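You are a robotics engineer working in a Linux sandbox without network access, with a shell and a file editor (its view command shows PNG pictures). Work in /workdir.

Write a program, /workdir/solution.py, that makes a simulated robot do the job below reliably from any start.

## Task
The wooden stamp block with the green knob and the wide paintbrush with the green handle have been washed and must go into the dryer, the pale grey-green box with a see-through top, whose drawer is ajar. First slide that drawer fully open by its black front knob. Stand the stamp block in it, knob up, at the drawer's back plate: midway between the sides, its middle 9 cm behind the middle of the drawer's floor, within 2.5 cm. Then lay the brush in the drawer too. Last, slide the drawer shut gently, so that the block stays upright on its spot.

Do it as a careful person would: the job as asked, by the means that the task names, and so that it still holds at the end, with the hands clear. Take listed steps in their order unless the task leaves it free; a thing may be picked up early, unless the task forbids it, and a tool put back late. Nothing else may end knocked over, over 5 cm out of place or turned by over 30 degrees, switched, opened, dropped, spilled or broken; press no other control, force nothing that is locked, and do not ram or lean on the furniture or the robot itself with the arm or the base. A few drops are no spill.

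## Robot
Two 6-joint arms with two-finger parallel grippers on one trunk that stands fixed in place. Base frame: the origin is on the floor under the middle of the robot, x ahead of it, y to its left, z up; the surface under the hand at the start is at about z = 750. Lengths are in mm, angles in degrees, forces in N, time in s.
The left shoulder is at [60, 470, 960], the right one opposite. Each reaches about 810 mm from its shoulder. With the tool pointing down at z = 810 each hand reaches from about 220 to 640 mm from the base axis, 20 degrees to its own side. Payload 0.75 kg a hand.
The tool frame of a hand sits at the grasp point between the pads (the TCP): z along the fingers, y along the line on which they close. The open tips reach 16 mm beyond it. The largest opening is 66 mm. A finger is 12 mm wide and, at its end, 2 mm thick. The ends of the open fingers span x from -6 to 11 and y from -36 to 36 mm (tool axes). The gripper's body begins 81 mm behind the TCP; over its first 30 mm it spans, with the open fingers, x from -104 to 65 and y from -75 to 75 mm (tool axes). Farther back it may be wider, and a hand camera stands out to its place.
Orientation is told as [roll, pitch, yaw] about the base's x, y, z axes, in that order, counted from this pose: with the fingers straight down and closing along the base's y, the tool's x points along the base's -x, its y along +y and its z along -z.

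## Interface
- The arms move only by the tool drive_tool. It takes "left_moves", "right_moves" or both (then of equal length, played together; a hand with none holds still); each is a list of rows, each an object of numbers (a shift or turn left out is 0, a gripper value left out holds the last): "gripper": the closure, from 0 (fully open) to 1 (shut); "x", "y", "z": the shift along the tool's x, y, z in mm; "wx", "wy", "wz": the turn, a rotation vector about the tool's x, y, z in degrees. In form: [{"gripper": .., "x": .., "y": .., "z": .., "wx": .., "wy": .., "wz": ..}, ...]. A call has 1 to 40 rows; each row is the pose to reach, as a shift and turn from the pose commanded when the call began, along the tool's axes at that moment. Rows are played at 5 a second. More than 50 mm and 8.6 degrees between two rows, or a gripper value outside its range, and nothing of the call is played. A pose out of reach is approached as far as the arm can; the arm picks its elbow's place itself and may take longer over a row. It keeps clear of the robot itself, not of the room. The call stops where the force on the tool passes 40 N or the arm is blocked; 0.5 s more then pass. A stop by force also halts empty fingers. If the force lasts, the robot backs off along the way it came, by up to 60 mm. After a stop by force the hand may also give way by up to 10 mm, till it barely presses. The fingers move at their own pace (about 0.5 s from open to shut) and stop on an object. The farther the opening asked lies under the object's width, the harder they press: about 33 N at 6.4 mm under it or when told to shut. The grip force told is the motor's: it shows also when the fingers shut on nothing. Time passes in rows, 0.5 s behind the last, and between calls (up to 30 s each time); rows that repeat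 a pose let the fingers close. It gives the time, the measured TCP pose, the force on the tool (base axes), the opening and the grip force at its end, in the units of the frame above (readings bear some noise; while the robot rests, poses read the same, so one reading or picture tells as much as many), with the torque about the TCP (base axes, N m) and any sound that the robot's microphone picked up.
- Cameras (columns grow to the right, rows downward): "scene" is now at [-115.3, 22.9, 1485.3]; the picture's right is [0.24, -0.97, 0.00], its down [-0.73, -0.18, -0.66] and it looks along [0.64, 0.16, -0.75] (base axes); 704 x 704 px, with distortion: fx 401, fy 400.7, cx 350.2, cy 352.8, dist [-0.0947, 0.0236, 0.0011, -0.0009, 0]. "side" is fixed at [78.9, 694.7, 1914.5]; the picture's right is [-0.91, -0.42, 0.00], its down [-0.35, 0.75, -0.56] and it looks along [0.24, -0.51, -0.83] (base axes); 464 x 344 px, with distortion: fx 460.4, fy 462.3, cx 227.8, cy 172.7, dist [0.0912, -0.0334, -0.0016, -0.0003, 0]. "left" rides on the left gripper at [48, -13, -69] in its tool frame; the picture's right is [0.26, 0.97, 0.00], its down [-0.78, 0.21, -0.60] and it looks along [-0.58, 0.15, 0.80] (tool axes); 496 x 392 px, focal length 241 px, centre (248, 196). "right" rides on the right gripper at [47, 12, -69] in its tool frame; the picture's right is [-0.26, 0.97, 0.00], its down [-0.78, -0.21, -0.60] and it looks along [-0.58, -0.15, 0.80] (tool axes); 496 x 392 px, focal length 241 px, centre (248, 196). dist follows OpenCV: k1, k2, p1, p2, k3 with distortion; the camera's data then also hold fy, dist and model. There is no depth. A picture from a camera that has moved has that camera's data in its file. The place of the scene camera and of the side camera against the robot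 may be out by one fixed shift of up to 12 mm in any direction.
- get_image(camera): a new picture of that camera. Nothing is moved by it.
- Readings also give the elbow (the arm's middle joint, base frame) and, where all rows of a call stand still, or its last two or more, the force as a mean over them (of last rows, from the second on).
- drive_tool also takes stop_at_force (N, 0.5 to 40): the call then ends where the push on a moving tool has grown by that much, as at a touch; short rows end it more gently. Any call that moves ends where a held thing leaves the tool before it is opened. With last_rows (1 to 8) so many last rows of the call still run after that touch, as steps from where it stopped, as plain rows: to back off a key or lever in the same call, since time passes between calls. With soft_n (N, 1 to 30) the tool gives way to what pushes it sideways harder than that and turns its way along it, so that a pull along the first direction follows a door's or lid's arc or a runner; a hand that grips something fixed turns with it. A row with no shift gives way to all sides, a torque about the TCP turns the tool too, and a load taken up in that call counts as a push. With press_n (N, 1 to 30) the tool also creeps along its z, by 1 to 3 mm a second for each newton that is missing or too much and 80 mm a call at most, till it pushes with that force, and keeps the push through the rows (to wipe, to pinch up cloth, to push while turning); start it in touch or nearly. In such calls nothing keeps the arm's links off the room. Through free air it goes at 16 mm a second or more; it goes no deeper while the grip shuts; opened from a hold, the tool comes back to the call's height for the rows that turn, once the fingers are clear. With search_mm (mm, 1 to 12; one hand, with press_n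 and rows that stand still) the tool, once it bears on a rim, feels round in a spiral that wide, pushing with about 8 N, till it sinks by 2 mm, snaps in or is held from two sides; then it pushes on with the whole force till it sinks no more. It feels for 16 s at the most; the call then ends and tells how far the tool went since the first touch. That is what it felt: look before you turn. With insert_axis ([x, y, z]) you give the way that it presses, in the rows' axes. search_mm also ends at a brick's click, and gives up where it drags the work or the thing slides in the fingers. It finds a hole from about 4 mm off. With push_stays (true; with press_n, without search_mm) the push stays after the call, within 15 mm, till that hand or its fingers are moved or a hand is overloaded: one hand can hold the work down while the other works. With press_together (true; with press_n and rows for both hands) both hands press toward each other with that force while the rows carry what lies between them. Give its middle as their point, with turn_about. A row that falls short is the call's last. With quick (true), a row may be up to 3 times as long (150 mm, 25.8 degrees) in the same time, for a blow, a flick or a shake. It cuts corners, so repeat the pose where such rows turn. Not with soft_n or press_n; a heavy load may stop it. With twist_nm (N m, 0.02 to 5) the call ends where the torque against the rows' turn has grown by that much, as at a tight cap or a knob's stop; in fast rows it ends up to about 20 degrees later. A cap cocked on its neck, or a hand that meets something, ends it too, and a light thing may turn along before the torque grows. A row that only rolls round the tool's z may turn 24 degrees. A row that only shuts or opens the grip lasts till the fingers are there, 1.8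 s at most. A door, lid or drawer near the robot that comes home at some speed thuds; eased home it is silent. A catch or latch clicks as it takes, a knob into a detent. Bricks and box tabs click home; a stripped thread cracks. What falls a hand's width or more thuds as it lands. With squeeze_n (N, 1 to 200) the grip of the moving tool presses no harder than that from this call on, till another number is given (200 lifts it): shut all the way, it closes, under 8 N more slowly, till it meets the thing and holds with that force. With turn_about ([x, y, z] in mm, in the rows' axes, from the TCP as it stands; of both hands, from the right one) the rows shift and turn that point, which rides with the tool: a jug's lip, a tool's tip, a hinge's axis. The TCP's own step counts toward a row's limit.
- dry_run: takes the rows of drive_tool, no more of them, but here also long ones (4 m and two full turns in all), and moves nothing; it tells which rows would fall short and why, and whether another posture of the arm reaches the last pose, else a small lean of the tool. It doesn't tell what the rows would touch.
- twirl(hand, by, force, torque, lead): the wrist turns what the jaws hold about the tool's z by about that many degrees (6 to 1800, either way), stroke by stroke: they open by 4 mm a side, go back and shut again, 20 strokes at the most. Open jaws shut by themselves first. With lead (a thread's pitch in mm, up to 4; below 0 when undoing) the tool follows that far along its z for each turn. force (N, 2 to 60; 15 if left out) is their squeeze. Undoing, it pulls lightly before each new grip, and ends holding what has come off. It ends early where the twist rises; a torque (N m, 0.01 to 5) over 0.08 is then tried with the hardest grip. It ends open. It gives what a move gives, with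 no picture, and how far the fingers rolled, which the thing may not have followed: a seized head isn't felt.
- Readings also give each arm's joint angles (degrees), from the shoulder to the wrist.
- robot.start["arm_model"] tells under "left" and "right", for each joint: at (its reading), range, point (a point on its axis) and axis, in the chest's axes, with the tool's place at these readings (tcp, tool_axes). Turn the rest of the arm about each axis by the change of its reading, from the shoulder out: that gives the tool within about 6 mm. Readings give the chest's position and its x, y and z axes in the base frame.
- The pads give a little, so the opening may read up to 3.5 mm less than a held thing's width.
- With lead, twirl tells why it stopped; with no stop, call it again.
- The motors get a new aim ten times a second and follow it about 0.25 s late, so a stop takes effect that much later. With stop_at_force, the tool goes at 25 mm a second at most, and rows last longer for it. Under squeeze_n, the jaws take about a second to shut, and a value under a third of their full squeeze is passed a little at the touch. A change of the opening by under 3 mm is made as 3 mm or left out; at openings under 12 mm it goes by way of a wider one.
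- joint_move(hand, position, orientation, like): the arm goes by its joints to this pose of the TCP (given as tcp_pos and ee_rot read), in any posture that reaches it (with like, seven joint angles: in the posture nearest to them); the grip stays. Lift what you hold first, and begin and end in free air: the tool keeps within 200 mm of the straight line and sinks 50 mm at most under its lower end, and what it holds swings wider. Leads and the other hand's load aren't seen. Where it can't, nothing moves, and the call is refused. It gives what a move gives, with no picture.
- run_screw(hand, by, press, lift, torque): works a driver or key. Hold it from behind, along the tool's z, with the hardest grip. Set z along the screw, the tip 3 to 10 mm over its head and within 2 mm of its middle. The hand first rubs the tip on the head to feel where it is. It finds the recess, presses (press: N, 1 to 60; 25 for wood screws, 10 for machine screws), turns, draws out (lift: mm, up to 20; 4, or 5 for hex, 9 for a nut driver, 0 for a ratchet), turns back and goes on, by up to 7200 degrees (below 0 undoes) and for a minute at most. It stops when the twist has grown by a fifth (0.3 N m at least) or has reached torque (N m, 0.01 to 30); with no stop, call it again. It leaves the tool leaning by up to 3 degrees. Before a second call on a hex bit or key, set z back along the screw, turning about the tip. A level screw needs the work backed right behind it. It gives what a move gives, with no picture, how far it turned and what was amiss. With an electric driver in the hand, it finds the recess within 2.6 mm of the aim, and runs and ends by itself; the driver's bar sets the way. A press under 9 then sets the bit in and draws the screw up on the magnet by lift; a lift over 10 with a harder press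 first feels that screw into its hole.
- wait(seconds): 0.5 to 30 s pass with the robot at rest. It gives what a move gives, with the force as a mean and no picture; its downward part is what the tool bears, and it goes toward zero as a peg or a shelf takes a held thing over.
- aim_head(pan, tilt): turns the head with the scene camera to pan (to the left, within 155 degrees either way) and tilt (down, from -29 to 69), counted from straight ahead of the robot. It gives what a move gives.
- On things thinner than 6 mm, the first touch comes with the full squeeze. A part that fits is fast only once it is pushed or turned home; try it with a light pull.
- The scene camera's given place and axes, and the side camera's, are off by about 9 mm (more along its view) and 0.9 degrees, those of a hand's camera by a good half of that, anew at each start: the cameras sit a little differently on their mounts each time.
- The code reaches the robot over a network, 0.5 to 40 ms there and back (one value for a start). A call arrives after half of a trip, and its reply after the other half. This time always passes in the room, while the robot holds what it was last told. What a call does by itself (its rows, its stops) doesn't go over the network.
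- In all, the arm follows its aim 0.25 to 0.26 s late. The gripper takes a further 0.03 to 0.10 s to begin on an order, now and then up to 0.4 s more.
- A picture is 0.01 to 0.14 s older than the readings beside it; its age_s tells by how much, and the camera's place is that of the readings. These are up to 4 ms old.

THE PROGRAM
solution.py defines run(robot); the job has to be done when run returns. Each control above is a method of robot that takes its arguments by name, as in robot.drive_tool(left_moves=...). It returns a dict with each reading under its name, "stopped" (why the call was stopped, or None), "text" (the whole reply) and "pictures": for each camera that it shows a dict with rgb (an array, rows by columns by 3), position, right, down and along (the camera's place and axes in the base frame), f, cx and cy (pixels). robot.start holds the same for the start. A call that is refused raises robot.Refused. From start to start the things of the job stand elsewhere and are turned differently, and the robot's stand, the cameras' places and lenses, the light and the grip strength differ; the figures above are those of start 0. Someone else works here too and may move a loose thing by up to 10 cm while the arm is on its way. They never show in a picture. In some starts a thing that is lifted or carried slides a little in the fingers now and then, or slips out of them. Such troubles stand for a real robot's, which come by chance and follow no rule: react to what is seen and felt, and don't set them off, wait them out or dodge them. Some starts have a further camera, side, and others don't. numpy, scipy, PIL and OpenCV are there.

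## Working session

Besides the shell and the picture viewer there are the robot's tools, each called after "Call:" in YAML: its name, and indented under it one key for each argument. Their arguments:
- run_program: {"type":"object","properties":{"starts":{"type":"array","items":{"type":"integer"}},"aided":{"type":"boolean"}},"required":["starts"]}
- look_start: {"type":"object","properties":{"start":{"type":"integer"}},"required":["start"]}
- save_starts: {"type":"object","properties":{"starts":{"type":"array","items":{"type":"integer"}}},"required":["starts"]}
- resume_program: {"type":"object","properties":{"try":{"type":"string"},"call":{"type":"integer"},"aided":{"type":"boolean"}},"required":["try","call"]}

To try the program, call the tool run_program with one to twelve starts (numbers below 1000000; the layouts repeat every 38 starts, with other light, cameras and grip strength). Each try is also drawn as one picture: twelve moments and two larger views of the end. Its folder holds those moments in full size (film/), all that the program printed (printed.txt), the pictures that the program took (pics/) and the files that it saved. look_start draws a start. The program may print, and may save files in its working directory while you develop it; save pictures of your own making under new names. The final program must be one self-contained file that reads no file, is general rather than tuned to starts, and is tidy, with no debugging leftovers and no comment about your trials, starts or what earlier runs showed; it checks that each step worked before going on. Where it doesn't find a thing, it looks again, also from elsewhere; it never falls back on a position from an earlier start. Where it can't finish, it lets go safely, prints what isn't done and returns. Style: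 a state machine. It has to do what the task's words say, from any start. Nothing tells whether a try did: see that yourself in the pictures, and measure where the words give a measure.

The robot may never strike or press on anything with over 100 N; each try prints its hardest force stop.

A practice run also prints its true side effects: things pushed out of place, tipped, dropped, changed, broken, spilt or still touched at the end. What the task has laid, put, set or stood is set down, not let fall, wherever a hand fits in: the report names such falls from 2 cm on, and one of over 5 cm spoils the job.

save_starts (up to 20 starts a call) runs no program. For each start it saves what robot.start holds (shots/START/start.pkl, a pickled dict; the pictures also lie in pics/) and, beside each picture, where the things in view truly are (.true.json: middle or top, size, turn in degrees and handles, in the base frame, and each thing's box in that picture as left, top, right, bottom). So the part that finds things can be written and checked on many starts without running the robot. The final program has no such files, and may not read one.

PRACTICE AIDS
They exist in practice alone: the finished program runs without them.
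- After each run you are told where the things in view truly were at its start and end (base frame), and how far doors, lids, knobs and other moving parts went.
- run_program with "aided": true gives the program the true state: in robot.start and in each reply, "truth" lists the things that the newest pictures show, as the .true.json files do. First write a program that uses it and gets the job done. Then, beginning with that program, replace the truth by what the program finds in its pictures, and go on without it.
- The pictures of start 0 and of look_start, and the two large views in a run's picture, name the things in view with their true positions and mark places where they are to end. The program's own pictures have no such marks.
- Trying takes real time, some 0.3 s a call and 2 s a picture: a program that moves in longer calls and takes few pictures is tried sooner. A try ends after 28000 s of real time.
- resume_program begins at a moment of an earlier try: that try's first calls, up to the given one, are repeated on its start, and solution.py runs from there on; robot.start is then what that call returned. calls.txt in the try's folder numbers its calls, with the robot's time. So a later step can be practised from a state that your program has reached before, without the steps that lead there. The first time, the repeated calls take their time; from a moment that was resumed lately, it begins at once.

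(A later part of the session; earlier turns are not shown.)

```bash
cd /workdir && cat src/e_room.py src/f_work.py
```

```text
# ---------------------------------------------------------------- room to move in

DECK_FRONT, DECK_TOP = 180.0, 834.0
TRAY_FLOOR, TRAY_RIM, TRAY_HALF, TRAY_MIDDLE, TRAY_BACK = 17.0, 27.0, 122.0, 107.0, 213.0
CEILING = 94.0
CLUTTER_HEIGHT = 50.0     # only fingers at work come nearer to the desk
HEADROOM, LOW_HEADROOM = 40.0, 17.0   # under the hand's body; the low one for a fallen stamp
LAST_LOOK = 38.0
HOVER = 70.0
TRAVEL_ROOM, CARRY_ROOM = 30.0, 22.0
PAD_MIDDLE = 3.4
JAW_MARGIN = 20.0
MOST_LEAN = 55.0          # of a hand that stands the stamp
MOST_TIP = 20.0, 36.0     # from which the stamp rights itself, over a long and a short edge
HAND_BODY = np.vstack([box_points(low, high, 26) for low, high in (
    ((-104, -75, -111), (65, 75, -81)),     # gripper
    ((35, -35, -90), (65, 35, -55)),        # camera
    ((-50, -50, -235), (50, 50, -111)))])   # wrist


@functools.cache
def hand_points(width):
    return np.vstack([finger_edges(width, np.arange(0, 98, 6)).reshape(-1, 3), HAND_BODY])


def clearance(points, boxes):
    """How far the nearest point lies outside the boxes, each (frame, low, high)."""
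    least = np.inf
    for frame, low, high in boxes:
        local = apply(inverse(frame), points)
        outside = np.maximum(low - local, local - high)
        least = min(least, (np.linalg.norm(np.maximum(outside, 0), axis=1)
                            + np.minimum(outside.max(1), 0)).min())
    return least


def opaque_boxes(dryer, opening):
    """What can stand between a camera and a thing: the robot's deck, the drawer's front plate
    and the rim of the housing's window."""
    return [(np.eye(4), (-300, -900, DESK_Z - 50), (DECK_FRONT, 900, DECK_TOP)),
            (dryer, (PLATE_FRONT - opening, -PLATE_HALF, 0),
             (PLATE_BACK - opening, PLATE_HALF, PLATE_TOP)),
            (dryer, (0, -HOUSING_HALF, CEILING), (WINDOW_FRONT, HOUSING_HALF, HOUSING_TOP))]


def fixed_boxes(dryer, opening):
    """The robot's deck, the dryer with its drawer, and all that lies behind its window."""
    front, back = PLATE_BACK - opening, TRAY_BACK - DRAWER_TRAVEL
    return opaque_boxes(dryer, opening)[:2] + [
        (dryer, (0, -HOUSING_HALF, CEILING), (HOUSING_DEPTH, HOUSING_HALF, HOUSING_TOP)),
        (dryer, (back, -HOUSING_HALF, 0), (HOUSING_DEPTH, HOUSING_HALF, CEILING)),
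        (dryer, (WINDOW_BACK, -2000, 0), (2000, 2000, 2000)),
        (dryer, (front, TRAY_HALF, 0), (1, PLATE_HALF, TRAY_RIM)),
        (dryer, (front, -PLATE_HALF, 0), (1, -TRAY_HALF, TRAY_RIM))]


def strain(arm, pose):
    """A cost that grows as the arm nears full stretch or a joint's end; inf out of reach."""
    span = np.linalg.norm(apply(pose, (0, 0, -WRIST_TO_TCP)) - arm.shoulder)
    spare = arm.spare(pose) if span < 585 else 0
    if spare < 2:
        return np.inf
    return max(0, span - 530) ** 2 / 300 + max(0, 14 - spare) ** 2 / 20


def hand_cost(arm, pose, width, boxes, headroom=HEADROOM):
    """The strain, and a cost for coming near to anything; inf for a clash."""
    cost = strain(arm, pose)
    if cost == np.inf:
        return cost
    room = min(clearance(apply(pose, hand_points(width)), boxes),
               apply(pose, HAND_BODY)[:, 2].min() - DESK_Z - headroom)
    return cost + max(0, 13 - room) ** 2 / 15 + 8 * max(0, 4 - room) if room > -4 else np.inf


def cheapest(options, count=1):
    """Of tuples that begin with a cost, the cheapest possible ones."""
    return sorted((option for option in options if option[0] < np.inf), key=lambda o: o[0])[:count]


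def aimed(arm, target, distance, yaw, lean, spin=0.0):
    """The hand's pose whose camera sees the target from that far, just past the fingertips."""
    pose = hand_pose((0, 0, 0), yaw, lean) @ turn("z", spin)
    seen = apply(pose @ arm.mount, unit(np.array([0, -0.36, 1])) * distance)
    return shift(*(target - seen)) @ pose


def grasps(shape, pose, level):
    """Ways to hold a thing at rest on that level, as (cost, hand's pose in the thing's frame)."""
    yaws, places = heading(pose[:3, 2]) + np.array([0, 180]), [0]
    if standing(pose):
        yaws, leans = heading(pose[:3, 0]) + np.arange(0, 360, 15), range(0, 51, 10)
        styles = [(0, -5)] + [(tilt, 4) for tilt in (0, -15, 15, -30, 30)]
    elif shape is STAMP:
        leans, styles = range(-35, 36, 5), [(tilt, 4) for tilt in (0, -15, 15, -30, 30)]
    else:
        leans, styles = range(-30, 41, 10), [(tilt, 4) for tilt in (0, -15, 15, -28, 28)]
        places = (0, 25, -30, -55)
    tips = finger_edges(shape.width + JAW_MARGIN * (shape is STAMP), [0]).reshape(-1, 3)
    for yaw, lean, (tilt, depth), place in itertools.product(yaws, leans, styles, places):
        hand = (shift(*apply(pose, (0, 0, place))) @ turn("z", yaw) @ turn("x", tilt)
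                @ hand_pose((0, 0, 0), 0, lean) @ shift(-PAD_MIDDLE, 0, depth))
        too_low = max(0, level + 0.5 - apply(hand, tips)[:, 2].min())
        cost = (lean / 30) ** 2 + (tilt / (12 if shape is STAMP else 7)) ** 2 + (place / 16) ** 2
        yield cost + (4 - depth) / 2, inverse(pose) @ hand @ shift(z=too_low / hand[2, 2])


def as_carried(shape, grasp, goal):
    """The grasp as it counts for setting down; None if it does not serve.

    The brush's round handle may have rolled. A fallen stamp is put on an edge of its block,
    so nearly upright that it tips onto its face when let go.
    """
    if shape is BRUSH:
        return turn("z", -wrap(heading(grasp[:3, 1]) - 90, 180)) @ grasp
    fingers = grasp[:3, 2]
    side = np.abs(fingers[:2]).argmax()
    tip = np.degrees(np.arctan2(abs(fingers[side]), -fingers[2])) - MOST_LEAN
    if tip <= 0 or not standing(goal):
        return grasp
    way = np.sign(fingers[side]) * np.eye(3)[side]
    edge = shift(*way * STAMP.boxes[0][1] - UP * STAMP_GRIP_HEIGHT)
    tipped = edge @ nudge([0, 0, 0, *np.cross(UP, way) * tip]) @ inverse(edge) @ grasp
    return tipped if tip < MOST_TIP[side] else None


def way_out(shape, pose, boxes):
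    """The least level shift after which a thing can be lifted straight up."""
    column = np.vstack([apply(raised(pose, z), shape.points) for z in np.linspace(15, HOVER, 5)])
    for distance in (0, 15, 30, 45, 60):
        steps = [turn("z", way)[:3, 0] * distance for way in range(0, 360 if distance else 1, 15)]
        step = max(steps, key=lambda step: clearance(column + step, boxes))
        if clearance(column + step, boxes) > 10:
            return step
    return np.zeros(3)


@dataclass
class Move:
    """A thing's way from where it lies to a goal."""
    arm: Arm
    shape: Shape
    grasp: np.ndarray
    goal: np.ndarray
    origin: np.ndarray = None
    setbacks: int = 0
# ---------------------------------------------------------------- the workplace

STAMP_BEHIND_MIDDLE = 90.0
STAMP_SLACK, STAMP_LIMIT = 16.0, 25.0   # how far off it is left standing, and may be at most
SURE_GRADE, BACKED_GRADE, FAINT_GRADE = 0.72, 0.55, 0.3


class Bench:
    """What is known of the workplace, and the robot's ways of looking and moving in it."""

    def __init__(self, robot):
        self.robot = robot
        self.arms = {side: Arm(robot, side) for side in ("left", "right")}
        self.main = None          # the arm that works at the drawer
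        self.held = None          # the Move under way
        self.forget()

    def forget(self):
        self.survey = Survey(self.arms)
        self.opening = None
        self.poses = {}           # by shape, where last seen or put
        self.templates = {}       # by calibrated arm, a view with open fingers

    # ---- places

    @property
    def dryer(self):
        return self.survey.dryer()

    def local(self, points):
        return apply(inverse(self.dryer), points)

    def tray(self, opening):
        """The middle of the drawer's floor."""
        return self.dryer @ shift(TRAY_MIDDLE - opening, 0, TRAY_FLOOR)

    def on_knob(self, opening):
        return self.dryer @ shift(*KNOB) @ shift(-opening)

    def boxes(self, without=None, opening=None):
        if not self.survey.sightings:
            return []
        boxes = fixed_boxes(self.dryer, self.opening if opening is None else opening)
        return boxes + [(pose, *box) for shape, pose in self.poses.items() if shape is not without
                        for box in shape.boxes]

    def over_tray(self, point):
        along, across, _ = self.local(point)
        return abs(across) < PLATE_HALF and 0 < along + self.opening < TRAY_BACK + 15

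    def level_at(self, point):
        return self.dryer[2, 3] + TRAY_FLOOR * self.over_tray(point)

    def in_work_area(self, point):
        along, across, _ = self.local(point)
        return self.over_tray(point) or (-650 < along < 20 and -520 < across < 200)

    def in_place(self, shape, pose, slack=STAMP_SLACK):
        pose = inverse(self.tray(self.opening)) @ pose
        if shape is STAMP:
            miss = np.hypot(pose[0, 3] - STAMP_BEHIND_MIDDLE, pose[1, 3])
            return standing(pose) and miss < slack
        reach = np.abs(apply(pose, shape.points)[:, :2]).max(0)
        return (reach < (TRAY_BACK - TRAY_MIDDLE + 3, TRAY_HALF + 3)).all()

    def in_drawers_way(self, shape, pose, margin):
        """Whether a thing on the desk lies where the drawer or the hand on its knob will go."""
        front = PLATE_FRONT - DRAWER_TRAVEL
        way = [(self.dryer, (front, -PLATE_HALF, -20), (0, PLATE_HALF, 200))]
        if shape is STAMP:
            way.append((self.dryer, (front - 35, -35, -20), (0, 35, 200)))
        points = apply(pose, shape.points)
        return (not self.over_tray(pose[:3, 3]) and self.local(points)[:, 0].min() < -self.opening
                and clearance(points, way) < margin)

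    def shift_drawer(self, opening):
        """Notes how far the drawer is open, and moves what lies in it along."""
        opening = np.clip(opening, 0, DRAWER_TRAVEL)
        for shape, pose in self.poses.items():
            if self.over_tray(pose[:3, 3]):
                self.poses[shape] = shift(*self.dryer[:3, 0] * (self.opening - opening)) @ pose
        self.opening = opening

    # ---- moving

    def moving_points(self, arm):
        """The hand and what it holds, in the tool's frame."""
        points = [hand_points(round(arm.width))]
        if self.held and self.held.arm is arm:
            points.append(apply(inverse(self.held.grasp), self.held.shape.points))
        return np.vstack(points)

    def carry(self, arm, target):
        """Takes the held thing to a pose on a straight track, no higher than keeps it clear."""
        if not arm.aim_known:
            arm.renew_aim()
        points, boxes, lifts = self.moving_points(arm), self.boxes(), np.arange(0, 200, 5)
        hands = np.array([*map(arm.forward, np.linspace(arm.joints, arm.posture(target), 40))])
        hands[:, :3, 3] = track = np.linspace(arm.pose[:3, 3], target[:3, 3], 40)
        needs = [next((lift for lift in lifts
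                       if clearance(apply(raised(hand, lift), points), boxes) > CARRY_ROOM), 1000)
                 for hand in hands]
        slopes = 1.5 * np.linalg.norm(track[:, None] - track, axis=2)
        hands = [*map(raised, hands, np.max(needs - slopes, axis=1)), target]
        if min(map(arm.spare, hands)) > 0:
            arm.run_through([*map(arm.posture, hands)], 25)
        else:
            self.travel(arm, target, 25)

    def travel(self, arm, target, pace=35.0):
        """Moves through free air, in as low an arc as keeps clear."""
        if not arm.aim_known:
            arm.renew_aim()
        points, boxes = self.moving_points(arm), self.boxes()
        boxes.append((np.eye(4), (-2000, -2000, 0), (2000, 2000, DESK_Z + CLUTTER_HEIGHT - 20)))

        def is_clear(rise, drop, hop):
            ends = raised(arm.pose, rise), raised(target, drop)
            if arm.spare(ends[1]) < 0 or (rise and arm.spare(ends[0]) < 0):
                return False
            first = arm.joints_for(ends[0]) if rise else arm.joints
            path = arc(first, arm.joints_for(ends[1]), hop, np.r_[0, eased(40)])
            hands = [arm.pose, *map(arm.forward, path), target]
            room = np.array([clearance(apply(hand, points), boxes) for hand in hands])
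            gone, left = (np.linalg.norm(np.array(hands)[:, :3, 3] - hand[:3, 3], axis=1)
                          for hand in (arm.pose, target))
            near_ends = np.minimum(room[0] + gone / 8, room[-1] + left / 8) - 4
            return (room >= np.minimum(near_ends, TRAVEL_ROOM)).all()

        ways = itertools.product((0, 35, 70), (0, 35), (0, 3, 6, 10, 15, 22))
        for rise, drop, hop in sorted(ways, key=lambda way: np.dot(way, (1, 1, 5))):
            if is_clear(rise, drop, hop):
                break
        else:
            raise Setback(f"there is no clear way for the {arm.side} hand")
        if rise:
            arm.line(raised(arm.pose, rise), 16)
        arm.sweep(raised(target, drop), hop, pace)
        if drop:
            arm.line(target, 16)

    def park(self, *arms):
        for arm in arms or self.arms.values():
            rest = hand_pose(arm.shoulder + (190, -arm.mirror * 50, 110), 0)
            if np.linalg.norm(arm.pose[:3, 3] - rest[:3, 3]) > 40:
                self.travel(arm, rest)

    def take_turn(self, arm):
        """Gets the other arm out of the way, and this one ready."""
        self.park(*(other for other in self.arms.values() if other is not arm))
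        if arm not in self.templates:
            before = inverse(self.dryer)
            self.calibrate(arm)
            if arm is not self.main:
                self.poses = {shape: self.dryer @ before @ self.poses[shape]
                              for shape in self.poses}

    # ---- looking

    def look(self, arm=None):
        camera = arm.side if arm else "scene"
        view = View(self.robot.get_image(camera=camera)["pictures"][camera], arm)
        view.pose = self.survey.camera(view)
        if arm in self.templates:
            view.hide_fingers()
        return view

    def head_views(self):
        """Pictures from the head: as it stands, then turned elsewhere."""
        yield self.look()
        for pan, tilt in ((5, 52), (30, 45), (-20, 50)):
            self.robot.aim_head(pan=pan, tilt=tilt)
            yield self.look()

    def survey_poses(self, arm):
        """Poses of the hand from which its camera faces the dryer's front."""
        knob, facing, poses = self.on_knob(self.opening)[:3, 3], heading(self.dryer[:3, 0]), []
        for distance in (280, 340, 400, 470, 550):
            for yaw, lean, spin in itertools.product((0, -20, 20, -40, 40, 60), (25, 10, 40, 50),
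                                                     (0, -20, 20)):
                pose = aimed(arm, knob, distance, facing + yaw, lean, spin)
                if (strain(arm, pose) < 4 and pose[2, 3] > DESK_Z + 150
                        and clearance(apply(pose, hand_points(FULL_OPENING)), self.boxes()) > 50):
                    poses.append(pose)
            if len(poses) > 24 and distance > 300:
                break
        if not poses:
            raise Setback(f"the {arm.side} hand cannot get a view of the dryer")
        return poses

    def calibrate(self, arm):
        """Looks at the dryer from postures as unlike as may be, to learn the arm's errors."""
        poses = self.survey_poses(arm)
        postures = np.array([arm.joints_for(pose) for pose in poses])
        index, unlike = np.linalg.norm(postures - arm.joints, axis=1).argmin(), np.inf
        views, seen = [], 0
        while seen < 4 or len(views) < 5:
            if len(views) > 10:
                raise DryerLost(f"the {arm.side} camera does not make out the dryer")
            self.travel(arm, poses[index])
            views.append(self.look(arm))
            unlike = np.minimum(unlike, np.linalg.norm(postures - postures[index], axis=1))
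            index = unlike.argmax()
            if len(views) == 5:
                arm.mount = fit_mount(views)
            for view in views if len(views) == 5 else views[5:][-1:]:
                view.hide_fingers()
                view.pose = self.survey.camera(view)
                sighting = sight_dryer(view, self.dryer, self.opening, 3 if seen else 8)
                if sighting:
                    self.survey.add(sighting)
                    self.opening += (sighting.opening - self.opening) / (seen + 1)
                    seen += 1
        self.templates[arm] = views[0]

    def tour(self, points, count=2):
        """Pictures of the points from the main hand, each from another side."""
        arm, middle, options = self.main, points.mean(0), []
        template, blockers = self.templates[arm], opaque_boxes(self.dryer, self.opening)
        for distance, yaw, lean in itertools.product((190, 250, 320, 400), range(0, 360, 20),
                                                     (-15, 0, 15, 30, 45)):
            pose = aimed(arm, middle, distance, yaw, lean)
            cost = strain(arm, pose)
            if cost < np.inf:
                camera = pose @ arm.mount
                sight = np.linspace(middle + 25 * unit(camera[:3, 3] - middle), camera[:3, 3], 40)
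                cost += (distance / 60 + (lean / 20) ** 2 + max(0, 12 - clearance(sight, blockers))
                         + np.linalg.norm(arm.joints_for(pose) - arm.joints) / 60
                         + 12 * (1 - template.shows(template.project(points, camera)).mean()))
                options.append((cost, pose))
        chosen = []
        for _, pose in cheapest(options, len(options)):
            body = apply(pose, hand_points(FULL_OPENING))
            if (len(chosen) < count
                    and all(np.linalg.norm(gap(pose, other)[3:]) > 35 for other in chosen)
                    and body[:, 2].min() > DESK_Z + CLUTTER_HEIGHT + 25
                    and clearance(body, self.boxes()) > 25):
                chosen.append(pose)
                self.travel(arm, pose)
                yield self.look(arm)

    def measure_opening(self):
        """Sees how far the drawer is open: from where the hand is, else from elsewhere."""
        way = np.array([self.on_knob(self.opening + more)[:3, 3] for more in (-40, 0, 20)])
        for view in itertools.chain([self.look(self.main)], self.tour(way)):
            knob = spot_knob(view, self.dryer)
            if knob is not None and abs(knob[1]) < 12:
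                return self.shift_drawer(KNOB[0] - knob[0])
        raise DryerLost("the drawer's knob is not to be seen")

    def face_knob(self, hold):
        """Brings the hand before the knob, and sees how far the drawer is open."""
        self.take_turn(self.main)
        self.travel(self.main, self.on_knob(self.opening) @ hold @ shift(z=-STAND_OFF))
        self.measure_opening()

    def sightings(self, view, shape, expected=()):
        """The thing's possible poses, leaving out the parts of the picture that may hide it."""
        top = self.dryer[2, 3] + apply(shape.rests[0], shape.points)[:, 2].max()
        solids = [np.maximum(apply(frame, box_points(low, high, 25)), (-np.inf, -np.inf, top))
                  for frame, low, high in opaque_boxes(self.dryer, self.opening)]
        return spot_things(view.without(solids), shape, self, expected)

    def spot(self, view, shape, earlier):
        """Notes the thing's pose if a hand's picture shows it clearly, or as an earlier one did.

        Less clear sightings are added to the earlier ones.
        """
        found = self.sightings(view, shape, earlier[-3:])
        backed = [(grade + (SURE_GRADE - BACKED_GRADE) * any(alike(pose, old) for old in earlier),
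                   pose) for grade, pose in found]
        earlier += [pose for grade, pose in found[:1] if grade > BACKED_GRADE]
        grade, pose = max(backed, key=lambda entry: entry[0], default=(0, None))
        if grade < SURE_GRADE:
            return False
        if standing(pose) and pose[:3, 0] @ self.poses.get(shape, pose)[:3, 0] < 0:
            pose = pose @ turn("z", 180)
        self.poses[shape] = pose
        return True

    def guesses(self, shape):
        """Places worth a close look: where the thing was, what the head sees, then all over."""
        if shape in self.poses:
            yield apply(self.poses[shape], shape.points)
        self.park()
        for view in itertools.islice(self.head_views(), 2):
            tried = []
            for grade, pose in self.sightings(view, shape):
                if grade > FAINT_GRADE and len(tried) < 2 and all(
                        np.linalg.norm(pose[:3, 3] - other) > 100 for other in tried):
                    tried.append(pose[:3, 3])
                    yield apply(pose, shape.points)
        patch = box_points((-90, -90, 0), (90, 90, 1), 45)
        for along, across in itertools.product((-330, -110), (30, -170, -370)):
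            yield apply(self.dryer @ shift(along, across), patch)

    def find(self, shape):
        """Gets a close view of a thing, and gives its pose."""
        self.take_turn(self.main)
        earlier = [self.poses[shape]] if shape in self.poses else []
        for points in self.guesses(shape):
            if any(self.spot(view, shape, earlier) for view in self.tour(points)):
                return self.poses[shape]
        self.poses.pop(shape, None)
        raise Setback(f"the {shape.name} is not to be found")

    def confirm(self, arm, shape):
        """Checks that a thing still lies where it was, and gives its pose as seen from here."""
        before = self.poses[shape]
        if not self.spot(self.look(arm), shape, [before]):
            raise Setback(f"the {shape.name} is no longer there")
        pose = self.poses[shape]
        if not alike(before, pose):
            raise Setback(f"the {shape.name} has moved")
        if standing(pose):
            pose[:3, :3] = before[:3, :3]
        return pose
```

```bash
cd /workdir && cat src/g_plan.py src/h_job.py; cat dev/drop.py dev/trace.py dev/ed.py dev/st.sh dev/tr.sh
```

```text
# ---------------------------------------------------------------- planning

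STAMP_AIM = 85.0   # behind the floor's middle: the block keeps a little off the back plate
FREE_DESK = np.array([(-430, -420), (-140, 115)])   # in the dryer's frame: where to put things by


class Planner:
    """Chooses the hands' holds, and the places to which things are taken."""

    def __init__(self, bench):
        self.bench = bench
        self.failed = []   # poses of a hand at which taking or putting a thing did not work

    def goals(self, shape):
        """The thing's poses in the open drawer, as (cost, pose)."""
        tray = self.bench.tray(DRAWER_TRAVEL)
        if shape is STAMP:
            return [(abs(skew) / 5, tray @ shift(STAMP_AIM - abs(skew) / 2)
                     @ turn("z", yaw + skew) @ STAMP.rests[0])
                    for yaw in (0, 180) for skew in (0, -12, 12)]
        stamp, goals = tray @ shift(STAMP_AIM) @ STAMP.rests[0], []
        boxes = (fixed_boxes(self.bench.dryer, DRAWER_TRAVEL)
                 + [(stamp, *box) for box in STAMP.boxes])
        for along, across, yaw in itertools.product((-40, -15, 0), (0, -45, 45), range(0, 360, 15)):
            pose = tray @ shift(along, across) @ turn("z", yaw) @ shift(16) @ BRUSH.rests[0]
            room = clearance(apply(pose, BRUSH.points), boxes)
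            if room > 14:
                goals.append((max(0, 28 - room) ** 2 / 50, pose))
        return goals

    def free_spots(self, shape, rest):
        """Poses on bare desk, as (cost, pose), that are out of the way of everything."""
        bench, (low, high), spots = self.bench, FREE_DESK, []
        bench.park()
        view, boxes = bench.look(), bench.boxes(shape)
        red, green, blue = np.moveaxis(view.smooth + 6, 2, 0)
        odd = ((blue > 0.55 * red) | (green > 0.8 * red)) & (view.smooth.max(2) > 75)
        odd = cv2.morphologyEx(odd.astype(np.uint8), cv2.MORPH_OPEN, np.ones((7, 7)))
        around = np.array([(x, y, DESK_Z) for x in (-20, 20) for y in (-20, 20)])
        for along, across, yaw in itertools.product(*map(range, low, high, (30, 30)),
                                                    range(0, 180 if standing(rest) else 360, 30)):
            pose = bench.dryer @ shift(along, across) @ turn("z", yaw) @ rest
            points = apply(pose, shape.points)
            flat = bench.local(points)[:, :2]
            edge = min((flat - low).min(), (high - flat).min())
            if edge < 0 or bench.over_tray(pose[:3, 3]) or bench.in_drawers_way(shape, pose, 25):
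                continue
            room = min(clearance(points, boxes), points[:, 0].min() - DECK_FRONT)
            near = view.project(points[:, None] * (1, 1, 0) + around)
            if room > 25 and not sample(odd, near).any():
                spots.append((max(0, 60 - room) / 20 + max(0, 30 - edge) / 20, pose))
        return spots

    def site_cost(self, arm, shape, hand, step, boxes):
        """The cost of taking or putting a thing with the hand there, with the ways in and out."""
        fallen = shape is STAMP and not standing(self.bench.poses[shape])
        cost = hand_cost(arm, hand, shape.width + JAW_MARGIN, boxes,
                         LOW_HEADROOM if fallen else HEADROOM)
        if cost < np.inf:
            cost += (strain(arm, hand @ shift(z=-STAND_OFF))
                     + hand_cost(arm, shift(*step) @ raised(hand, HOVER), shape.width, boxes)) / 3
            cost += 4 * sum(np.linalg.norm(gap(hand, other)) < 22 for other in self.failed)
        return cost

    def picks(self, arm, shape, count):
        """The cheapest ways to pick a thing up where it lies, as (cost, grasp)."""
        pose, boxes = self.bench.poses[shape], self.bench.boxes(shape)
        step, level = way_out(shape, pose, boxes), self.bench.level_at(pose[:3, 3])
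        return cheapest(((cost + self.site_cost(arm, shape, pose @ grasp, step, boxes), grasp)
                         for cost, grasp in grasps(shape, pose, level)), count)

    def best_move(self, arm, shape, picks, goals, boxes):
        """The cheapest (cost, Move) from the ways to pick a thing up and the goals."""
        rough = []
        for pick_cost, grasp in picks if goals else []:
            carried = as_carried(shape, grasp, goals[0][1])
            for index, (goal_cost, goal) in enumerate([] if carried is None else goals):
                cost, hand = pick_cost + goal_cost, goal @ carried
                rough.append((cost + strain(arm, hand), cost, grasp, index, hand))
        best, steps = (np.inf, None), {}
        for least, cost, grasp, index, hand in cheapest(rough, 2000):
            if least >= best[0]:
                break
            if index not in steps:
                steps[index] = way_out(shape, goals[index][1], boxes)
            cost += self.site_cost(arm, shape, hand, steps[index], boxes)
            if cost < best[0]:
                best = cost, Move(arm, shape, grasp, goals[index][1])
        return best

    def direct(self, shape):
        """The cheapest (cost, Move) into the drawer."""
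        arm = self.bench.main
        picks = self.picks(arm, shape, 300 if shape is STAMP else 30)
        return self.best_move(arm, shape, picks, self.goals(shape), self.bench.boxes(shape))

    def aside(self, shape):
        """The cheapest (cost, Move) to a free spot, counting the way on from there.

        A fallen stamp may be stood there, or be laid there so that it is easier to stand.
        """
        bench, goals, plans = self.bench, self.goals(shape), []
        later, lies = bench.boxes(shape, DRAWER_TRAVEL), shape.rest_of(bench.poses[shape])
        for rest in shape.rests:
            if rest is not lies and not standing(rest):
                continue
            holds = cheapest(grasps(shape, rest, 0), 400 if shape is STAMP else 30)
            onward = cheapest(((self.best_move(bench.main, shape, [hold], goals, later)[0], hold[1])
                               for hold in holds), 10 if rest is shape.rests[0] else 30)
            spots = cheapest(((self.best_move(bench.main, shape, onward, [spot], later)[0], spot[1])
                              for spot in self.free_spots(shape, rest)), 400)
            for arm in bench.arms.values():
                picks = self.picks(arm, shape, 16 if rest is lies else 300)
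                cost, move = self.best_move(arm, shape, picks, spots, bench.boxes(shape))
                plans.append((cost + 2 * (arm is not bench.main), move))
        return min(plans, key=lambda plan: plan[0])

    def stowing(self, shape):
        """Straight into the drawer if that is easy enough, else by way of a free spot."""
        cost, move = self.direct(shape)
        if cost > 9:
            aside_cost, aside = self.aside(shape)
            return aside if aside_cost + 5 < cost else move
        return move

    def cramped(self, shape):
        """Whether a thing on the desk lies too near the open drawer to be picked up."""
        return (self.bench.in_drawers_way(shape, self.bench.poses[shape], 25)
                and all(cost > 40 for cost, _ in self.picks(self.bench.main, shape, 1)))

    def knob_hold(self, opening):
        """The hand's pose on the knob, in the knob's frame, that serves up to that opening."""
        bench, options = self.bench, []
        things = [(pose, *box) for shape, pose in bench.poses.items()
                  if not bench.over_tray(pose[:3, 3]) for box in shape.boxes]
        for lean, roll in itertools.product(range(15, 60, 5), range(-50, 51, 10)):
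            hold = turn("x", roll) @ hand_pose((0, 0, 0), 0, lean) @ shift(-PAD_MIDDLE, 0, -2)
            cost = ((lean - 28) / 15) ** 2 + (roll / 25) ** 2
            for place in np.linspace(bench.opening, opening, 3):
                pose, boxes = bench.on_knob(place) @ hold, fixed_boxes(bench.dryer, place) + things
                cost += (hand_cost(bench.main, pose, DRAWER_KNOB.width + JAW_MARGIN, boxes)
                         + strain(bench.main, pose @ shift(z=-STAND_OFF)) / 3)
            options.append((cost, hold))
        if not cheapest(options):
            raise Setback("the hand cannot work the drawer's knob")
        return cheapest(options)[0][1]
# ---------------------------------------------------------------- the job

class State(enum.Enum):
    FIND_DRYER = "find the dryer"
    CLEAR_WAY = "clear the drawer's way"
    OPEN_DRAWER = "slide the drawer open"
    STAND_STAMP = "stand the stamp at the back plate"
    LAY_BRUSH = "lay the brush in the drawer"
    SHUT_DRAWER = "slide the drawer shut"
    CHECK_STAMP = "see that the stamp still stands"
    WITHDRAW = "take the hands clear"
    PICK_UP = "pick a thing up"
    SET_DOWN = "set a thing down"
    RECOVER = "get clear after a setback"
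    GIVE_UP = "let go"
    END = "end"


STEPS = list(State)[:list(State).index(State.WITHDRAW) + 1]
MOST_VISITS, MOST_REPEATS = 20, 5   # of one state, and of one and the same setback


class Job:
    """The state machine. Each state has a method of its name, which gives the next state.

    The task's steps look first and act on what they see, so they can be entered again and
    again: picking up, setting down and recovering all lead back to the step in hand.
    """

    def __init__(self, robot):
        self.robot, self.bench = robot, Bench(robot)
        self.planner = Planner(self.bench)
        self.step, self.visits, self.troubles = State.FIND_DRYER, Counter(), Counter()
        self.move = None        # the Move that is to be made next
        self.pull_hold = None   # how the knob was held to open the drawer
        self.open_at = None     # the opening seen with the drawer at its stop
        self.stowed = set()     # things that have been seen in their places
        self.astray = set()     # things that slipped out or lie cramped, till set down anew

    def run(self):
        state = self.step
        while state is not State.END:
            self.visits[state] += 1
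            if state in STEPS:
                self.step = state
            if self.visits[state] > MOST_VISITS or MOST_REPEATS in self.troubles.values():
                state = State.GIVE_UP
            try:
                state = getattr(self, state.name.lower())()
            except (Setback, self.robot.Refused) as trouble:
                print(f"Could not {state.value}: {trouble}")
                self.troubles[str(trouble)] += 1
                if isinstance(trouble, DryerLost):
                    self.step = State.FIND_DRYER
                state = State.END if state is State.GIVE_UP else State.RECOVER

    # ---- the task's steps

    def find_dryer(self):
        bench = self.bench
        bench.park()
        bench.forget()
        sighting = next(filter(None, map(search_dryer, bench.head_views())), None)
        if not sighting:
            raise Setback("the head does not see it")
        bench.survey.add(sighting)
        bench.opening = sighting.opening
        bench.main = min(bench.arms.values(),
                         key=lambda arm: np.linalg.norm(arm.shoulder - bench.dryer[:3, 3]))
        sighting.view.pose = bench.survey.camera(sighting.view)
        for shape in (STAMP, BRUSH):
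            for grade, pose in bench.sightings(sighting.view, shape)[:1]:
                if grade > FAINT_GRADE:
                    bench.poses[shape] = pose
        return State.CLEAR_WAY

    def clear_way(self):
        bench = self.bench
        for shape in (BRUSH, STAMP):
            margin = 50 if shape in self.astray else 8
            if shape not in self.stowed and bench.in_drawers_way(shape, bench.find(shape), margin):
                return self.send_for(shape, self.planner.aside(shape)[1])
        return State.OPEN_DRAWER

    def open_drawer(self):
        self.pull_hold = self.planner.knob_hold(DRAWER_TRAVEL)
        stopped = self.slide_drawer(DRAWER_TRAVEL, self.pull_hold)
        if self.bench.opening < DRAWER_TRAVEL - (10 if stopped else 3):
            raise Setback(f"it stands only {self.bench.opening:.0f} mm open")
        self.open_at = self.bench.opening
        return State.STAND_STAMP

    def stand_stamp(self):
        return self.stow(STAMP) or State.LAY_BRUSH

    def lay_brush(self):
        return self.stow(BRUSH) or State.SHUT_DRAWER

    def shut_drawer(self):
        bench = self.bench
        if bench.opening > self.open_at - 10 and not bench.in_place(STAMP, bench.find(STAMP)):
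            return State.STAND_STAMP
        stopped = self.slide_drawer(0, self.planner.knob_hold(0))
        if bench.opening > (6 if stopped else 3):
            raise Setback(f"it still stands {bench.opening:.0f} mm open")
        return State.CHECK_STAMP

    def check_stamp(self):
        bench = self.bench
        for view in bench.tour(apply(bench.poses[STAMP], STAMP.points), 3):
            pose = spot_under_lid(view, bench.poses[STAMP])
            if pose is not None and bench.in_place(STAMP, pose, STAMP_LIMIT):
                print("Done: the stamp stands on its spot and the brush lies in the shut drawer.")
                return State.WITHDRAW
        if self.visits[State.CHECK_STAMP] < 2:
            return State.CLEAR_WAY
        print("Not checked: the drawer is shut, but its lid does not show the stamp standing.")
        return State.WITHDRAW

    def withdraw(self):
        self.bench.park()
        return State.END

    def stow(self, shape):
        """Sends for a thing unless it is seen in its place, in the fully open drawer."""
        bench = self.bench
        bench.face_knob(self.pull_hold)
        if bench.opening < self.open_at - 5:
            return State.CLEAR_WAY
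        if bench.in_place(shape, bench.find(shape)) and shape not in self.astray:
            self.stowed.add(shape)
            return None
        self.stowed.discard(shape)
        if self.planner.cramped(shape):
            self.astray.add(shape)
            self.slide_drawer(DRAWER_TRAVEL / 2, self.pull_hold)
            return State.CLEAR_WAY
        return self.send_for(shape, self.planner.stowing(shape))

    def send_for(self, shape, move):
        if not move:
            raise Setback(f"no hand can take the {shape.name} where it lies")
        self.move = move
        return State.PICK_UP

    def slide_drawer(self, opening, hold):
        """Slides the drawer by its knob to that opening; tells whether an end was felt."""
        bench, arm = self.bench, self.bench.main
        bench.face_knob(hold)
        way, hand = 1 if opening == DRAWER_TRAVEL else -1, bench.on_knob(bench.opening) @ hold
        arm.grip(DRAWER_KNOB.width + JAW_MARGIN)
        arm.line(hand @ shift(z=-LAST_LOOK), 16)
        arm.line(hand, 8)
        arm.settle(hand)
        arm.grip(0, 4)
        if not arm.holds(DRAWER_KNOB):
            raise Setback(f"the jaws are {arm.width:.0f} mm apart, so they missed the knob")
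        hold = inverse(bench.on_knob(bench.opening)) @ arm.pose
        try:
            for short, pace in ((20, 10), (3, 3)):
                if way * (opening - bench.opening) > short + 5:
                    arm.line(bench.on_knob(opening - way * short) @ hold, pace)
            stopped = arm.feel(-way * bench.dryer[:3, 0], 12.5)
        finally:
            bench.shift_drawer(KNOB[0] - bench.local((arm.pose @ inverse(hold))[:3, 3])[0])
        arm.relax()
        arm.grip(DRAWER_KNOB.width + JAW_MARGIN)
        arm.back_off()
        bench.measure_opening()
        return stopped

    # ---- moving a thing

    def pick_up(self):
        bench, move = self.bench, self.move
        arm, shape = move.arm, move.shape
        bench.take_turn(arm)
        self.planner.failed.append(bench.poses[shape] @ move.grasp)
        bench.travel(arm, bench.poses[shape] @ move.grasp @ shift(z=-STAND_OFF))
        arm.line(bench.confirm(arm, shape) @ move.grasp @ shift(z=-LAST_LOOK), 12)
        pose = bench.confirm(arm, shape)
        hand, step = pose @ move.grasp, way_out(shape, pose, bench.boxes(shape))
        arm.grip(shape.width + JAW_MARGIN)
        if standing(pose):
            arm.line(hand, 8)
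            arm.settle(hand)
        else:
            arm.line(raised(hand, 18), 8)
            if arm.touch_down(hand) > 9:
                raise Setback(f"the fingers do not get down beside the {shape.name}")
            arm.grip(shape.width + 5)
            arm.feel(-UP, 10)
            arm.relax()
        reached = arm.pose
        arm.grip(0, 4)
        if not arm.holds(shape):
            raise Setback(f"the jaws are {arm.width:.0f} mm apart, so they missed the {shape.name}")
        self.planner.failed.pop()
        if standing(pose):
            centring = shift(y=apply(inverse(reached), pose[:3, 3])[1])
            move.grasp = inverse(pose) @ reached @ centring
        move.grasp, bench.held = as_carried(shape, move.grasp, move.goal), move
        move.origin = reached @ inverse(move.grasp)
        del bench.poses[shape]
        if step.any():
            arm.line(shift(*step) @ raised(reached, 4), 6)
        arm.line(shift(*step) @ raised(reached, HOVER), 14)
        return State.SET_DOWN

    def set_down(self):
        bench, move = self.bench, self.move
        arm, shape, hand = move.arm, move.shape, move.goal @ move.grasp
        beside = shift(*way_out(shape, move.goal, bench.boxes())) @ hand
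        bench.carry(arm, raised(beside, HOVER))
        if not arm.holds(shape):
            raise Setback(f"the {shape.name} has slipped out")
        arm.line(raised(beside, 24), 12)
        arm.settle(raised(beside, 24))
        arm.line(raised(hand, 14), 5)
        arm.touch_down(hand)
        arm.grip(shape.width + JAW_MARGIN, 4)
        bench.held, bench.poses[shape] = None, move.goal
        self.astray.discard(shape)
        arm.back_off()
        return self.step

    # ---- when a step has failed

    def recover(self):
        bench, move = self.bench, self.bench.held
        if move and move.arm.holds(move.shape):
            move.setbacks += 1
            if move.setbacks == 2:
                self.planner.failed.append(move.goal @ move.grasp)
                move.goal = move.origin
            return State.SET_DOWN
        if move:
            under = (move.arm.pose @ inverse(move.grasp))[:3, 3]
            bench.poses[move.shape] = shift(*under[:2], bench.level_at(under)) @ move.shape.rests[0]
            bench.held = None
            self.astray.add(move.shape)
        self.let_go()
        return self.step

    def let_go(self):
        """Opens the hands, first by a little, and draws back those that are down at work."""
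        for arm in self.bench.arms.values():
            if arm.width < FULL_OPENING - 4:
                arm.grip(np.clip(arm.width + 12, 34, 46))
            if arm.pose[2, 3] < DESK_Z + HOUSING_TOP + 10:
                arm.back_off()
            elif arm.width < FULL_OPENING - 4:
                arm.grip(FULL_OPENING)

    def give_up(self):
        print("Not done: " + "; ".join(step.value for step in STEPS[STEPS.index(self.step):]) + ".")
        move = self.bench.held
        if move and move.arm.holds(move.shape):
            move.arm.line(raised(move.arm.pose, -10), 5)
            move.arm.feel(-UP, move.arm.pose[2, 3] - DESK_Z)
            move.arm.relax()
        self.bench.held = None
        self.let_go()
        self.bench.park()
        return State.END


def run(robot):
    Job(robot).run()
_DROP = dict(left={"stamp", "brush"})
_carry0 = Bench.carry


def _drop(b, arm):
    trace("PRINT DROPPING", b.held.shape.name, b.local(arm.pose[:3, 3]))
    _DROP["left"].discard(b.held.shape.name)
    arm.grip(50, 4); arm.grip(0, 4)
    raise Setback("test drop")


def _carry(b, arm, target):
    if b.held and b.held.shape.name in _DROP["left"]:
        rng = np.random.default_rng(int(abs(b.robot.start["left_tcp_pos"][0] * 10 + b.robot.start["right_ft_force"][1] * 1000)) + len(_DROP["left"]))
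        part = rng.choice([0.1, 0.2, 0.3, 0.45, 0.6, 0.75, 1.0])
        f0 = arm.follow
        def cut(path):
            del arm.follow
            f0(path[:max(1, int(len(path) * part))]); _drop(b, arm)
        arm.follow = cut
    _carry0(b, arm, target)


Bench.carry = _carry
import pickle, time as _time, traceback
LOG, TRACE, CUR = [], [], dict(state="", reply={}, n=0)
np.set_printoptions(precision=1, suppress=True, linewidth=200)


def trace(*a):
    TRACE.append("%6.1f c%-3d %-11s " % (CUR["reply"].get("time", 0), CUR["n"], CUR["state"]) + " ".join(str(x) for x in a))


class Proxy:
    def __init__(s, r): s.r = r; s.start = r.start; s.Refused = r.Refused
    def __getattr__(s, k):
        f = getattr(s.r, k)
        def g(**kw):
            CUR["n"] += 1
            rep = f(**kw)
            CUR["reply"] = {**CUR["reply"], **rep}
            if k == "drive_tool":
                h = "left" if "left_moves" in kw else "right"
                rows = kw[h + "_moves"]
                extra = {a: b for a, b in rep.items() if not a.startswith(("left_", "right_", "chest", "head")) and a not in ("time", "text", "pictures", "truth", "stops so far") and not a.startswith("stopped in") and "joints allow" not in a and b}
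                trace(" ", h[0], len(rows), "g%.2f" % rows[-1]["gripper"] if "gripper" in rows[-1] else "", np.array(rep[h + "_tcp_pos"]), "F", np.array(rep[h + "_ft_force"]), "w", rep[h + "_width"], rep[h + "_grip_force"], extra or "")
            elif k != "get_image":
                trace(" ", k, rep["stopped"] or "")
            return rep
        return g


def _wrap(cls, name, before=None, after=None):
    f = getattr(cls, name)
    def g(self, *a, **k):
        if before: before(self, *a, **k)
        t = _time.process_time()
        r = f(self, *a, **k)
        if after: after(self, r, _time.process_time() - t, *a, **k)
        return r
    setattr(cls, name, g)


def _state(n):
    def b(self): CUR["state"] = n; trace("ENTER")
    return b


for _s in State:
    if _s is not State.END: _wrap(Job, _s.name.lower(), _state(_s.name))


def _looked(self, v, dt, arm=None):
    LOG.append(dict(view=v, tag="%d %s" % (len(LOG), CUR["state"]), truth=CUR["reply"].get("truth"), opening=self.opening, pic=CUR["reply"]["pictures"][arm.side if arm else "scene"],
                    held=self.held and (self.held.shape.name, self.held.grasp.copy()), poses={k.name: p.copy() for k, p in self.poses.items()}, hand=arm and arm.pose, dryer=self.dryer, pose0=v.pose.copy()))
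    trace("look", len(LOG) - 1, arm.side if arm else "scene")


def _d(b, p):
    q = inverse(b.dryer) @ p
    return "%s up%.2f hx%.0f hz%.0f" % (q[:3, 3], q[2, 2], heading(q[:3, 0]), heading(q[:3, 2]))


_wrap(Bench, "look", after=_looked)
_wrap(Bench, "spot", after=lambda b, r, dt, v, sh, e: trace("spot", sh.name, r and _d(b, b.poses[sh]), r and b.poses[sh][:3, 3]))
_wrap(Bench, "sightings", after=lambda b, r, dt, v, sh, *e: trace("   grades", [round(float(g), 2) for g, p in r[:4]]))
_wrap(Bench, "shift_drawer", after=lambda b, r, dt, o: trace("opening %.1f" % o))
_wrap(Planner, "direct", after=lambda b, r, dt, sh: trace("direct %.1f %.0fs" % (r[0], dt), r[1] and _d(b.bench, r[1].goal)))
_wrap(Planner, "aside", after=lambda b, r, dt, sh: trace("aside %.1f %.0fs" % (r[0], dt), r[1] and (r[1].arm.side, _d(b.bench, r[1].goal))))
_wrap(Bench, "calibrate", after=lambda b, r, dt, arm: trace("calibrated", arm.offsets, "opening %.1f" % b.opening, b.dryer[:3, 3], "%.1f" % heading(b.dryer[:3, 0])))
_wrap(Arm, "line", after=lambda a, r, dt, t, *x: trace("   line err", a.pose[:3, 3] - t[:3, 3], gap(t, a.pose)[3:]))
def _peek(a, *x):
    b = CUR["job"].bench
    if b.held: b.look(a)
_wrap(Job, "set_down", before=lambda j: _peek(j.move.arm))
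_wrap(Arm, "touch_down", after=lambda a, r, dt, t: (_peek(a), trace("touched %.1f" % (a.pose[2, 3] - t[2, 3]))))
_wrap(Bench, "carry", after=lambda b, r, dt, a, *x: (trace("carried peak %.0f" % max(a.forward(j + a.offsets)[2, 3] - 750 for j in MOVES[-1]["path"])), _peek(a)))
_sk = spot_knob
def spot_knob(v, d):
    r = _sk(v, d); trace("   knob", r); return r
_wrap(Arm, "feel", after=lambda a, r, dt, w, d: trace("felt", r))
_sl = spot_under_lid
def spot_under_lid(v, p):
    r = _sl(v, p); trace("spot lid", r is not None and (r - p)[:3, 3]); return r
MOVES = []
_wrap(Arm, "follow", before=lambda a, path: MOVES.append(dict(side=a.side, state=CUR["state"], read0=a.read.copy(), aim0=a.aim.copy(), path=np.array(path) - a.offsets, width=a.width)),
      after=lambda a, r, dt, path: MOVES[-1].update(read=a.read.copy(), aim=a.aim.copy()))
_print = print


def print(*a):
    trace("PRINT", *a); _print(*[str(x)[:150] for x in a])


def run(robot):
    job = CUR["job"] = Job(Proxy(robot))
    try:
        job.run()
    except Exception:
        TRACE.append(traceback.format_exc()); _print(traceback.format_exc()[-600:])
    sv, out = job.bench.survey, []
    for e in LOG:
        v = e.pop("view")
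        out.append(dict(e, side=v.arm and v.arm.side, read=getattr(v, "read", None), width=getattr(v, "width", None), mount=v.arm and v.arm.mount, pose=sv.camera(v)))
    pickle.dump(dict(views=out, moves=MOVES, values=sv.values, dryer=sv.dryer()), open("log.pkl", "wb"))
    open("trace.txt", "w").write("\n".join(TRACE) + "\n")
def edit(p,pairs):
    p='/workdir/src/'+p; s=open(p).read()
    for a,b in pairs:
        if isinstance(a,tuple):
            i=s.index(a[0]); j=s.index(a[1],i) if a[1] else len(s); s=s[:i]+b+s[j:]
        else:
            assert s.count(a)==1,(p,a,s.count(a)); s=s.replace(a,b)
    open(p,'w').write(s)
#!/bin/bash
for r in /workdir/runs/$1*; do echo -n "$(basename $r): "; grep -E "touched|PRINT|felt" $r/trace.txt | awk '{ if ($4=="touched") printf " %s%s", substr($3,1,1), $5; else if ($4=="felt") {if ($5!="True") printf " nofeel(%s)", $3} else if ($5=="Could") printf " X" } END {print ""}'; done
#!/bin/bash
# tr.sh RUN [from call] [to call]: short trace; with a range, the full one
if [ -z "$2" ]; then grep -E "PRINT|opening|spot|direct|aside|calibrated|heard|Trace|Error|held" /workdir/runs/$1/trace.txt | cut -c1-170
else awk -v a=$2 -v b=$3 '{n=substr($2,2)+0; if(n>=a&&n<=b)print}' /workdir/runs/$1/trace.txt | cut -c1-${4:-260}; fi
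```

```bash
cd /workdir && ls runs | sed 's/_start.*//' | sort | uniq -c | tr '\n' ' '; echo; for r in runs/013* runs/015* runs/016*; do [ -f $r/trace.txt ] || continue; echo -n "$(basename $r): "; grep -E "shut_drawer" $r/trace.txt | grep -E "heard|opening|felt" | awk '{ if ($4=="opening") printf " o%s",$5; else if ($4=="felt") printf " %s",$5; else printf " [%s]", substr($0, index($0,"heard"), 40)} END {print ""}'; done
```

```text
      1 003       4 004       1 005       1 006       4 007       1 008       6 009       8 010       6 011      10 012       6 013       2 014      12 015       6 016       1 017 
013_start25: 
013_start26: 
013_start28: 
013_start29: 
013_start30: 
013_start31: 
015_start63: 
015_start64: 
015_start65: 
015_start66: 
015_start67: 
015_start68: 
015_start70: 
015_start71: 
015_start72: 
015_start73: 
015_start74: 
015_start75: 
016_start12: 
016_start2: 
016_start25: 
016_start26: 
016_start28: 
016_start29: 
```

```bash
cd /workdir && bash dev/tr.sh 016_start29 | cut -c1-150 | sed -n 1,80p
```

```text
  35.6 c15  CLEAR_WAY   calibrated [-0.5 -0.4  0.2  0.8  1.2 -1.7] opening 49.6 [619.1 138.6 750.1] 0.2
  41.1 c17  CLEAR_WAY   spot brush [-264.5 -225.6    5.7] up0.02 hx89 hz89 [355.5 -88.  755.8]
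  43.6 c19  CLEAR_WAY   spot stamp [-339.4  -23.    55.5] up1.00 hx-1 hz0 [279.9 114.3 805.6]
  47.5 c21  OPEN_DRAWER opening 49.3
  66.2 c33  OPEN_DRAWER opening 203.0
  71.7 c38  OPEN_DRAWER opening 204.6
  72.8 c40  STAND_STAMP opening 204.0
  74.6 c42  STAND_STAMP spot stamp [-340.1  -24.7   55.5] up1.00 hx1 hz0 [279.1 112.6 805.6]
  74.6 c42  STAND_STAMP direct 5.9 1s [-19.    0.   72.5] up1.00 hx-168 hz0
  86.4 c45  PICK_UP     spot stamp [-338.5  -25.1   55.5] up1.00 hx-0 hz0 [280.7 112.2 805.6]
  88.1 c47  PICK_UP     spot stamp [-338.3  -25.8   55.5] up1.00 hx-0 hz0 [280.9 111.5 805.6]
 102.9 c53  SET_DOWN    PRINT DROPPING stamp [-137.6   -8.2  135.3]
 106.5 c55  SET_DOWN    PRINT Could not set a thing down: test drop
 115.2 c59  STAND_STAMP opening 203.7
 117.4 c61  STAND_STAMP spot stamp False False
 121.6 c63  STAND_STAMP spot stamp False False
 132.3 c67  STAND_STAMP spot stamp [-13.4 155.2  11.3] up-0.44 hx175 hz85 [605.1 293.8 761.4]
 132.3 c67  STAND_STAMP direct inf 0s None
 142.3 c70  STAND_STAMP aside 8.7 10s ('left', '[-340.    30.    55.5] up1.00 hx0 hz0')
 152.3 c72  PICK_UP     spot stamp False False
 152.3 c72  PICK_UP     PRINT Could not pick a thing up: the stamp is no longer there
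 165.5 c77  STAND_STAMP opening 204.5
 169.0 c79  STAND_STAMP spot stamp [-13.3 163.4  11.3] up-0.44 hx177 hz87 [605.2 301.9 761.4]
 169.0 c79  STAND_STAMP direct inf 0s None
 179.4 c82  STAND_STAMP aside 12.7 10s ('left', '[-340.    30.    55.5] up1.00 hx0 hz0')
 189.3 c84  PICK_UP     spot stamp False False
 189.3 c84  PICK_UP     PRINT Could not pick a thing up: the stamp is no longer there
 202.5 c89  STAND_STAMP opening 204.5
 206.1 c91  STAND_STAMP spot stamp [-14.3 163.   11.3] up-0.44 hx174 hz84 [604.2 301.6 761.4]
 206.1 c91  STAND_STAMP direct inf 0s None
 216.6 c94  STAND_STAMP aside 10.7 11s ('left', '[-340.    30.    55.5] up1.00 hx0 hz0')
 226.3 c96  PICK_UP     spot stamp [-15.3 152.3  11.3] up-0.44 hx173 hz83 [603.2 290.8 761.4]
 228.3 c98  PICK_UP     spot stamp [-15.3 155.6  11.3] up-0.44 hx173 hz83 [603.2 294.2 761.4]
 287.5 c134 STAND_STAMP opening 204.8
 289.5 c136 STAND_STAMP spot stamp [-350.5   20.7   55.5] up1.00 hx-80 hz0 [268.6 158.  805.6]
 289.5 c136 STAND_STAMP direct 4.7 1s [-19.    0.   72.5] up1.00 hx12 hz0
 300.3 c139 PICK_UP     spot stamp [-347.9   21.3   55.5] up1.00 hx-78 hz0 [271.2 158.6 805.6]
 302.3 c141 PICK_UP     spot stamp [-348.4   21.9   55.5] up1.00 hx-78 hz0 [270.7 159.1 805.6]
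 340.7 c165 STAND_STAMP opening 204.6
 343.5 c167 STAND_STAMP spot stamp [-17.1  -0.3  72.5] up1.00 hx5 hz0 [602.  138.3 822.6]
 346.3 c169 LAY_BRUSH   opening 203.3
 349.1 c171 LAY_BRUSH   spot brush [-263.4 -223.     5.7] up0.02 hx89 hz89 [356.6 -85.4 755.8]
 349.1 c171 LAY_BRUSH   direct 18.3 0s [-133.9   15.5   22.8] up0.02 hx75 hz75
 357.6 c173 LAY_BRUSH   aside 2.0 4s ('right', '[-370.  -150.     5.8] up0.02 hx-90 hz-90')
 380.4 c183 PICK_UP     calibrated [ 0.3 -0.3  0.6  0.8 -1.8  2.3] opening 205.6 [621.8 143.4 749.8] 0.5
 389.1 c185 PICK_UP     spot brush [-268.1 -226.3    5.8] up0.02 hx90 hz90 [355.5 -85.  755.6]
 390.7 c187 PICK_UP     spot brush [-267.7 -226.     5.8] up0.02 hx90 hz90 [355.9 -84.8 755.6]
 416.0 c203 SET_DOWN    PRINT DROPPING brush [-373.6 -149.9   85. ]
 419.1 c205 SET_DOWN    PRINT Could not set a thing down: test drop
 433.4 c211 LAY_BRUSH   opening 203.8
 437.4 c213 LAY_BRUSH   spot brush [-370.9 -151.7    5.8] up0.02 hx-91 hz-91 [252.1 -11.3 755.6]
 437.4 c213 LAY_BRUSH   direct 0.0 0s [-138.    16.    22.8] up0.02 hx90 hz90
 439.0 c215 PICK_UP     spot brush [-369.9 -152.4    5.8] up0.02 hx-92 hz-92 [253.1 -11.9 755.6]
 440.6 c217 PICK_UP     spot brush [-370.3 -152.1    5.8] up0.02 hx-91 hz-91 [252.7 -11.6 755.6]
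 482.2 c246 LAY_BRUSH   opening 203.0
 484.2 c248 LAY_BRUSH   spot brush [-136.2   16.2   22.8] up0.02 hx89 hz89 [485.4 158.5 772.6]
 485.9 c250 SHUT_DRAWER spot stamp [-15.9   0.4  72.5] up1.00 hx5 hz0 [605.8 143.7 822.3]
 489.6 c252 SHUT_DRAWER opening 203.8
 505.2 c259 SHUT_DRAWER   l 1  [599.9 133.8 810.7] F [-24.4  14.7   3.9] w 21.1 33.1 {'heard': 'click'}
 505.2 c259 SHUT_DRAWER opening 1.5
 510.7 c264 SHUT_DRAWER opening -2.0
 513.1 c266 CHECK_STAMP spot lid [ 6.5 -4.3  0. ]
 513.1 c266 CHECK_STAMP PRINT Done: the stamp stands on its spot and the brush lies in the shut drawer.
```

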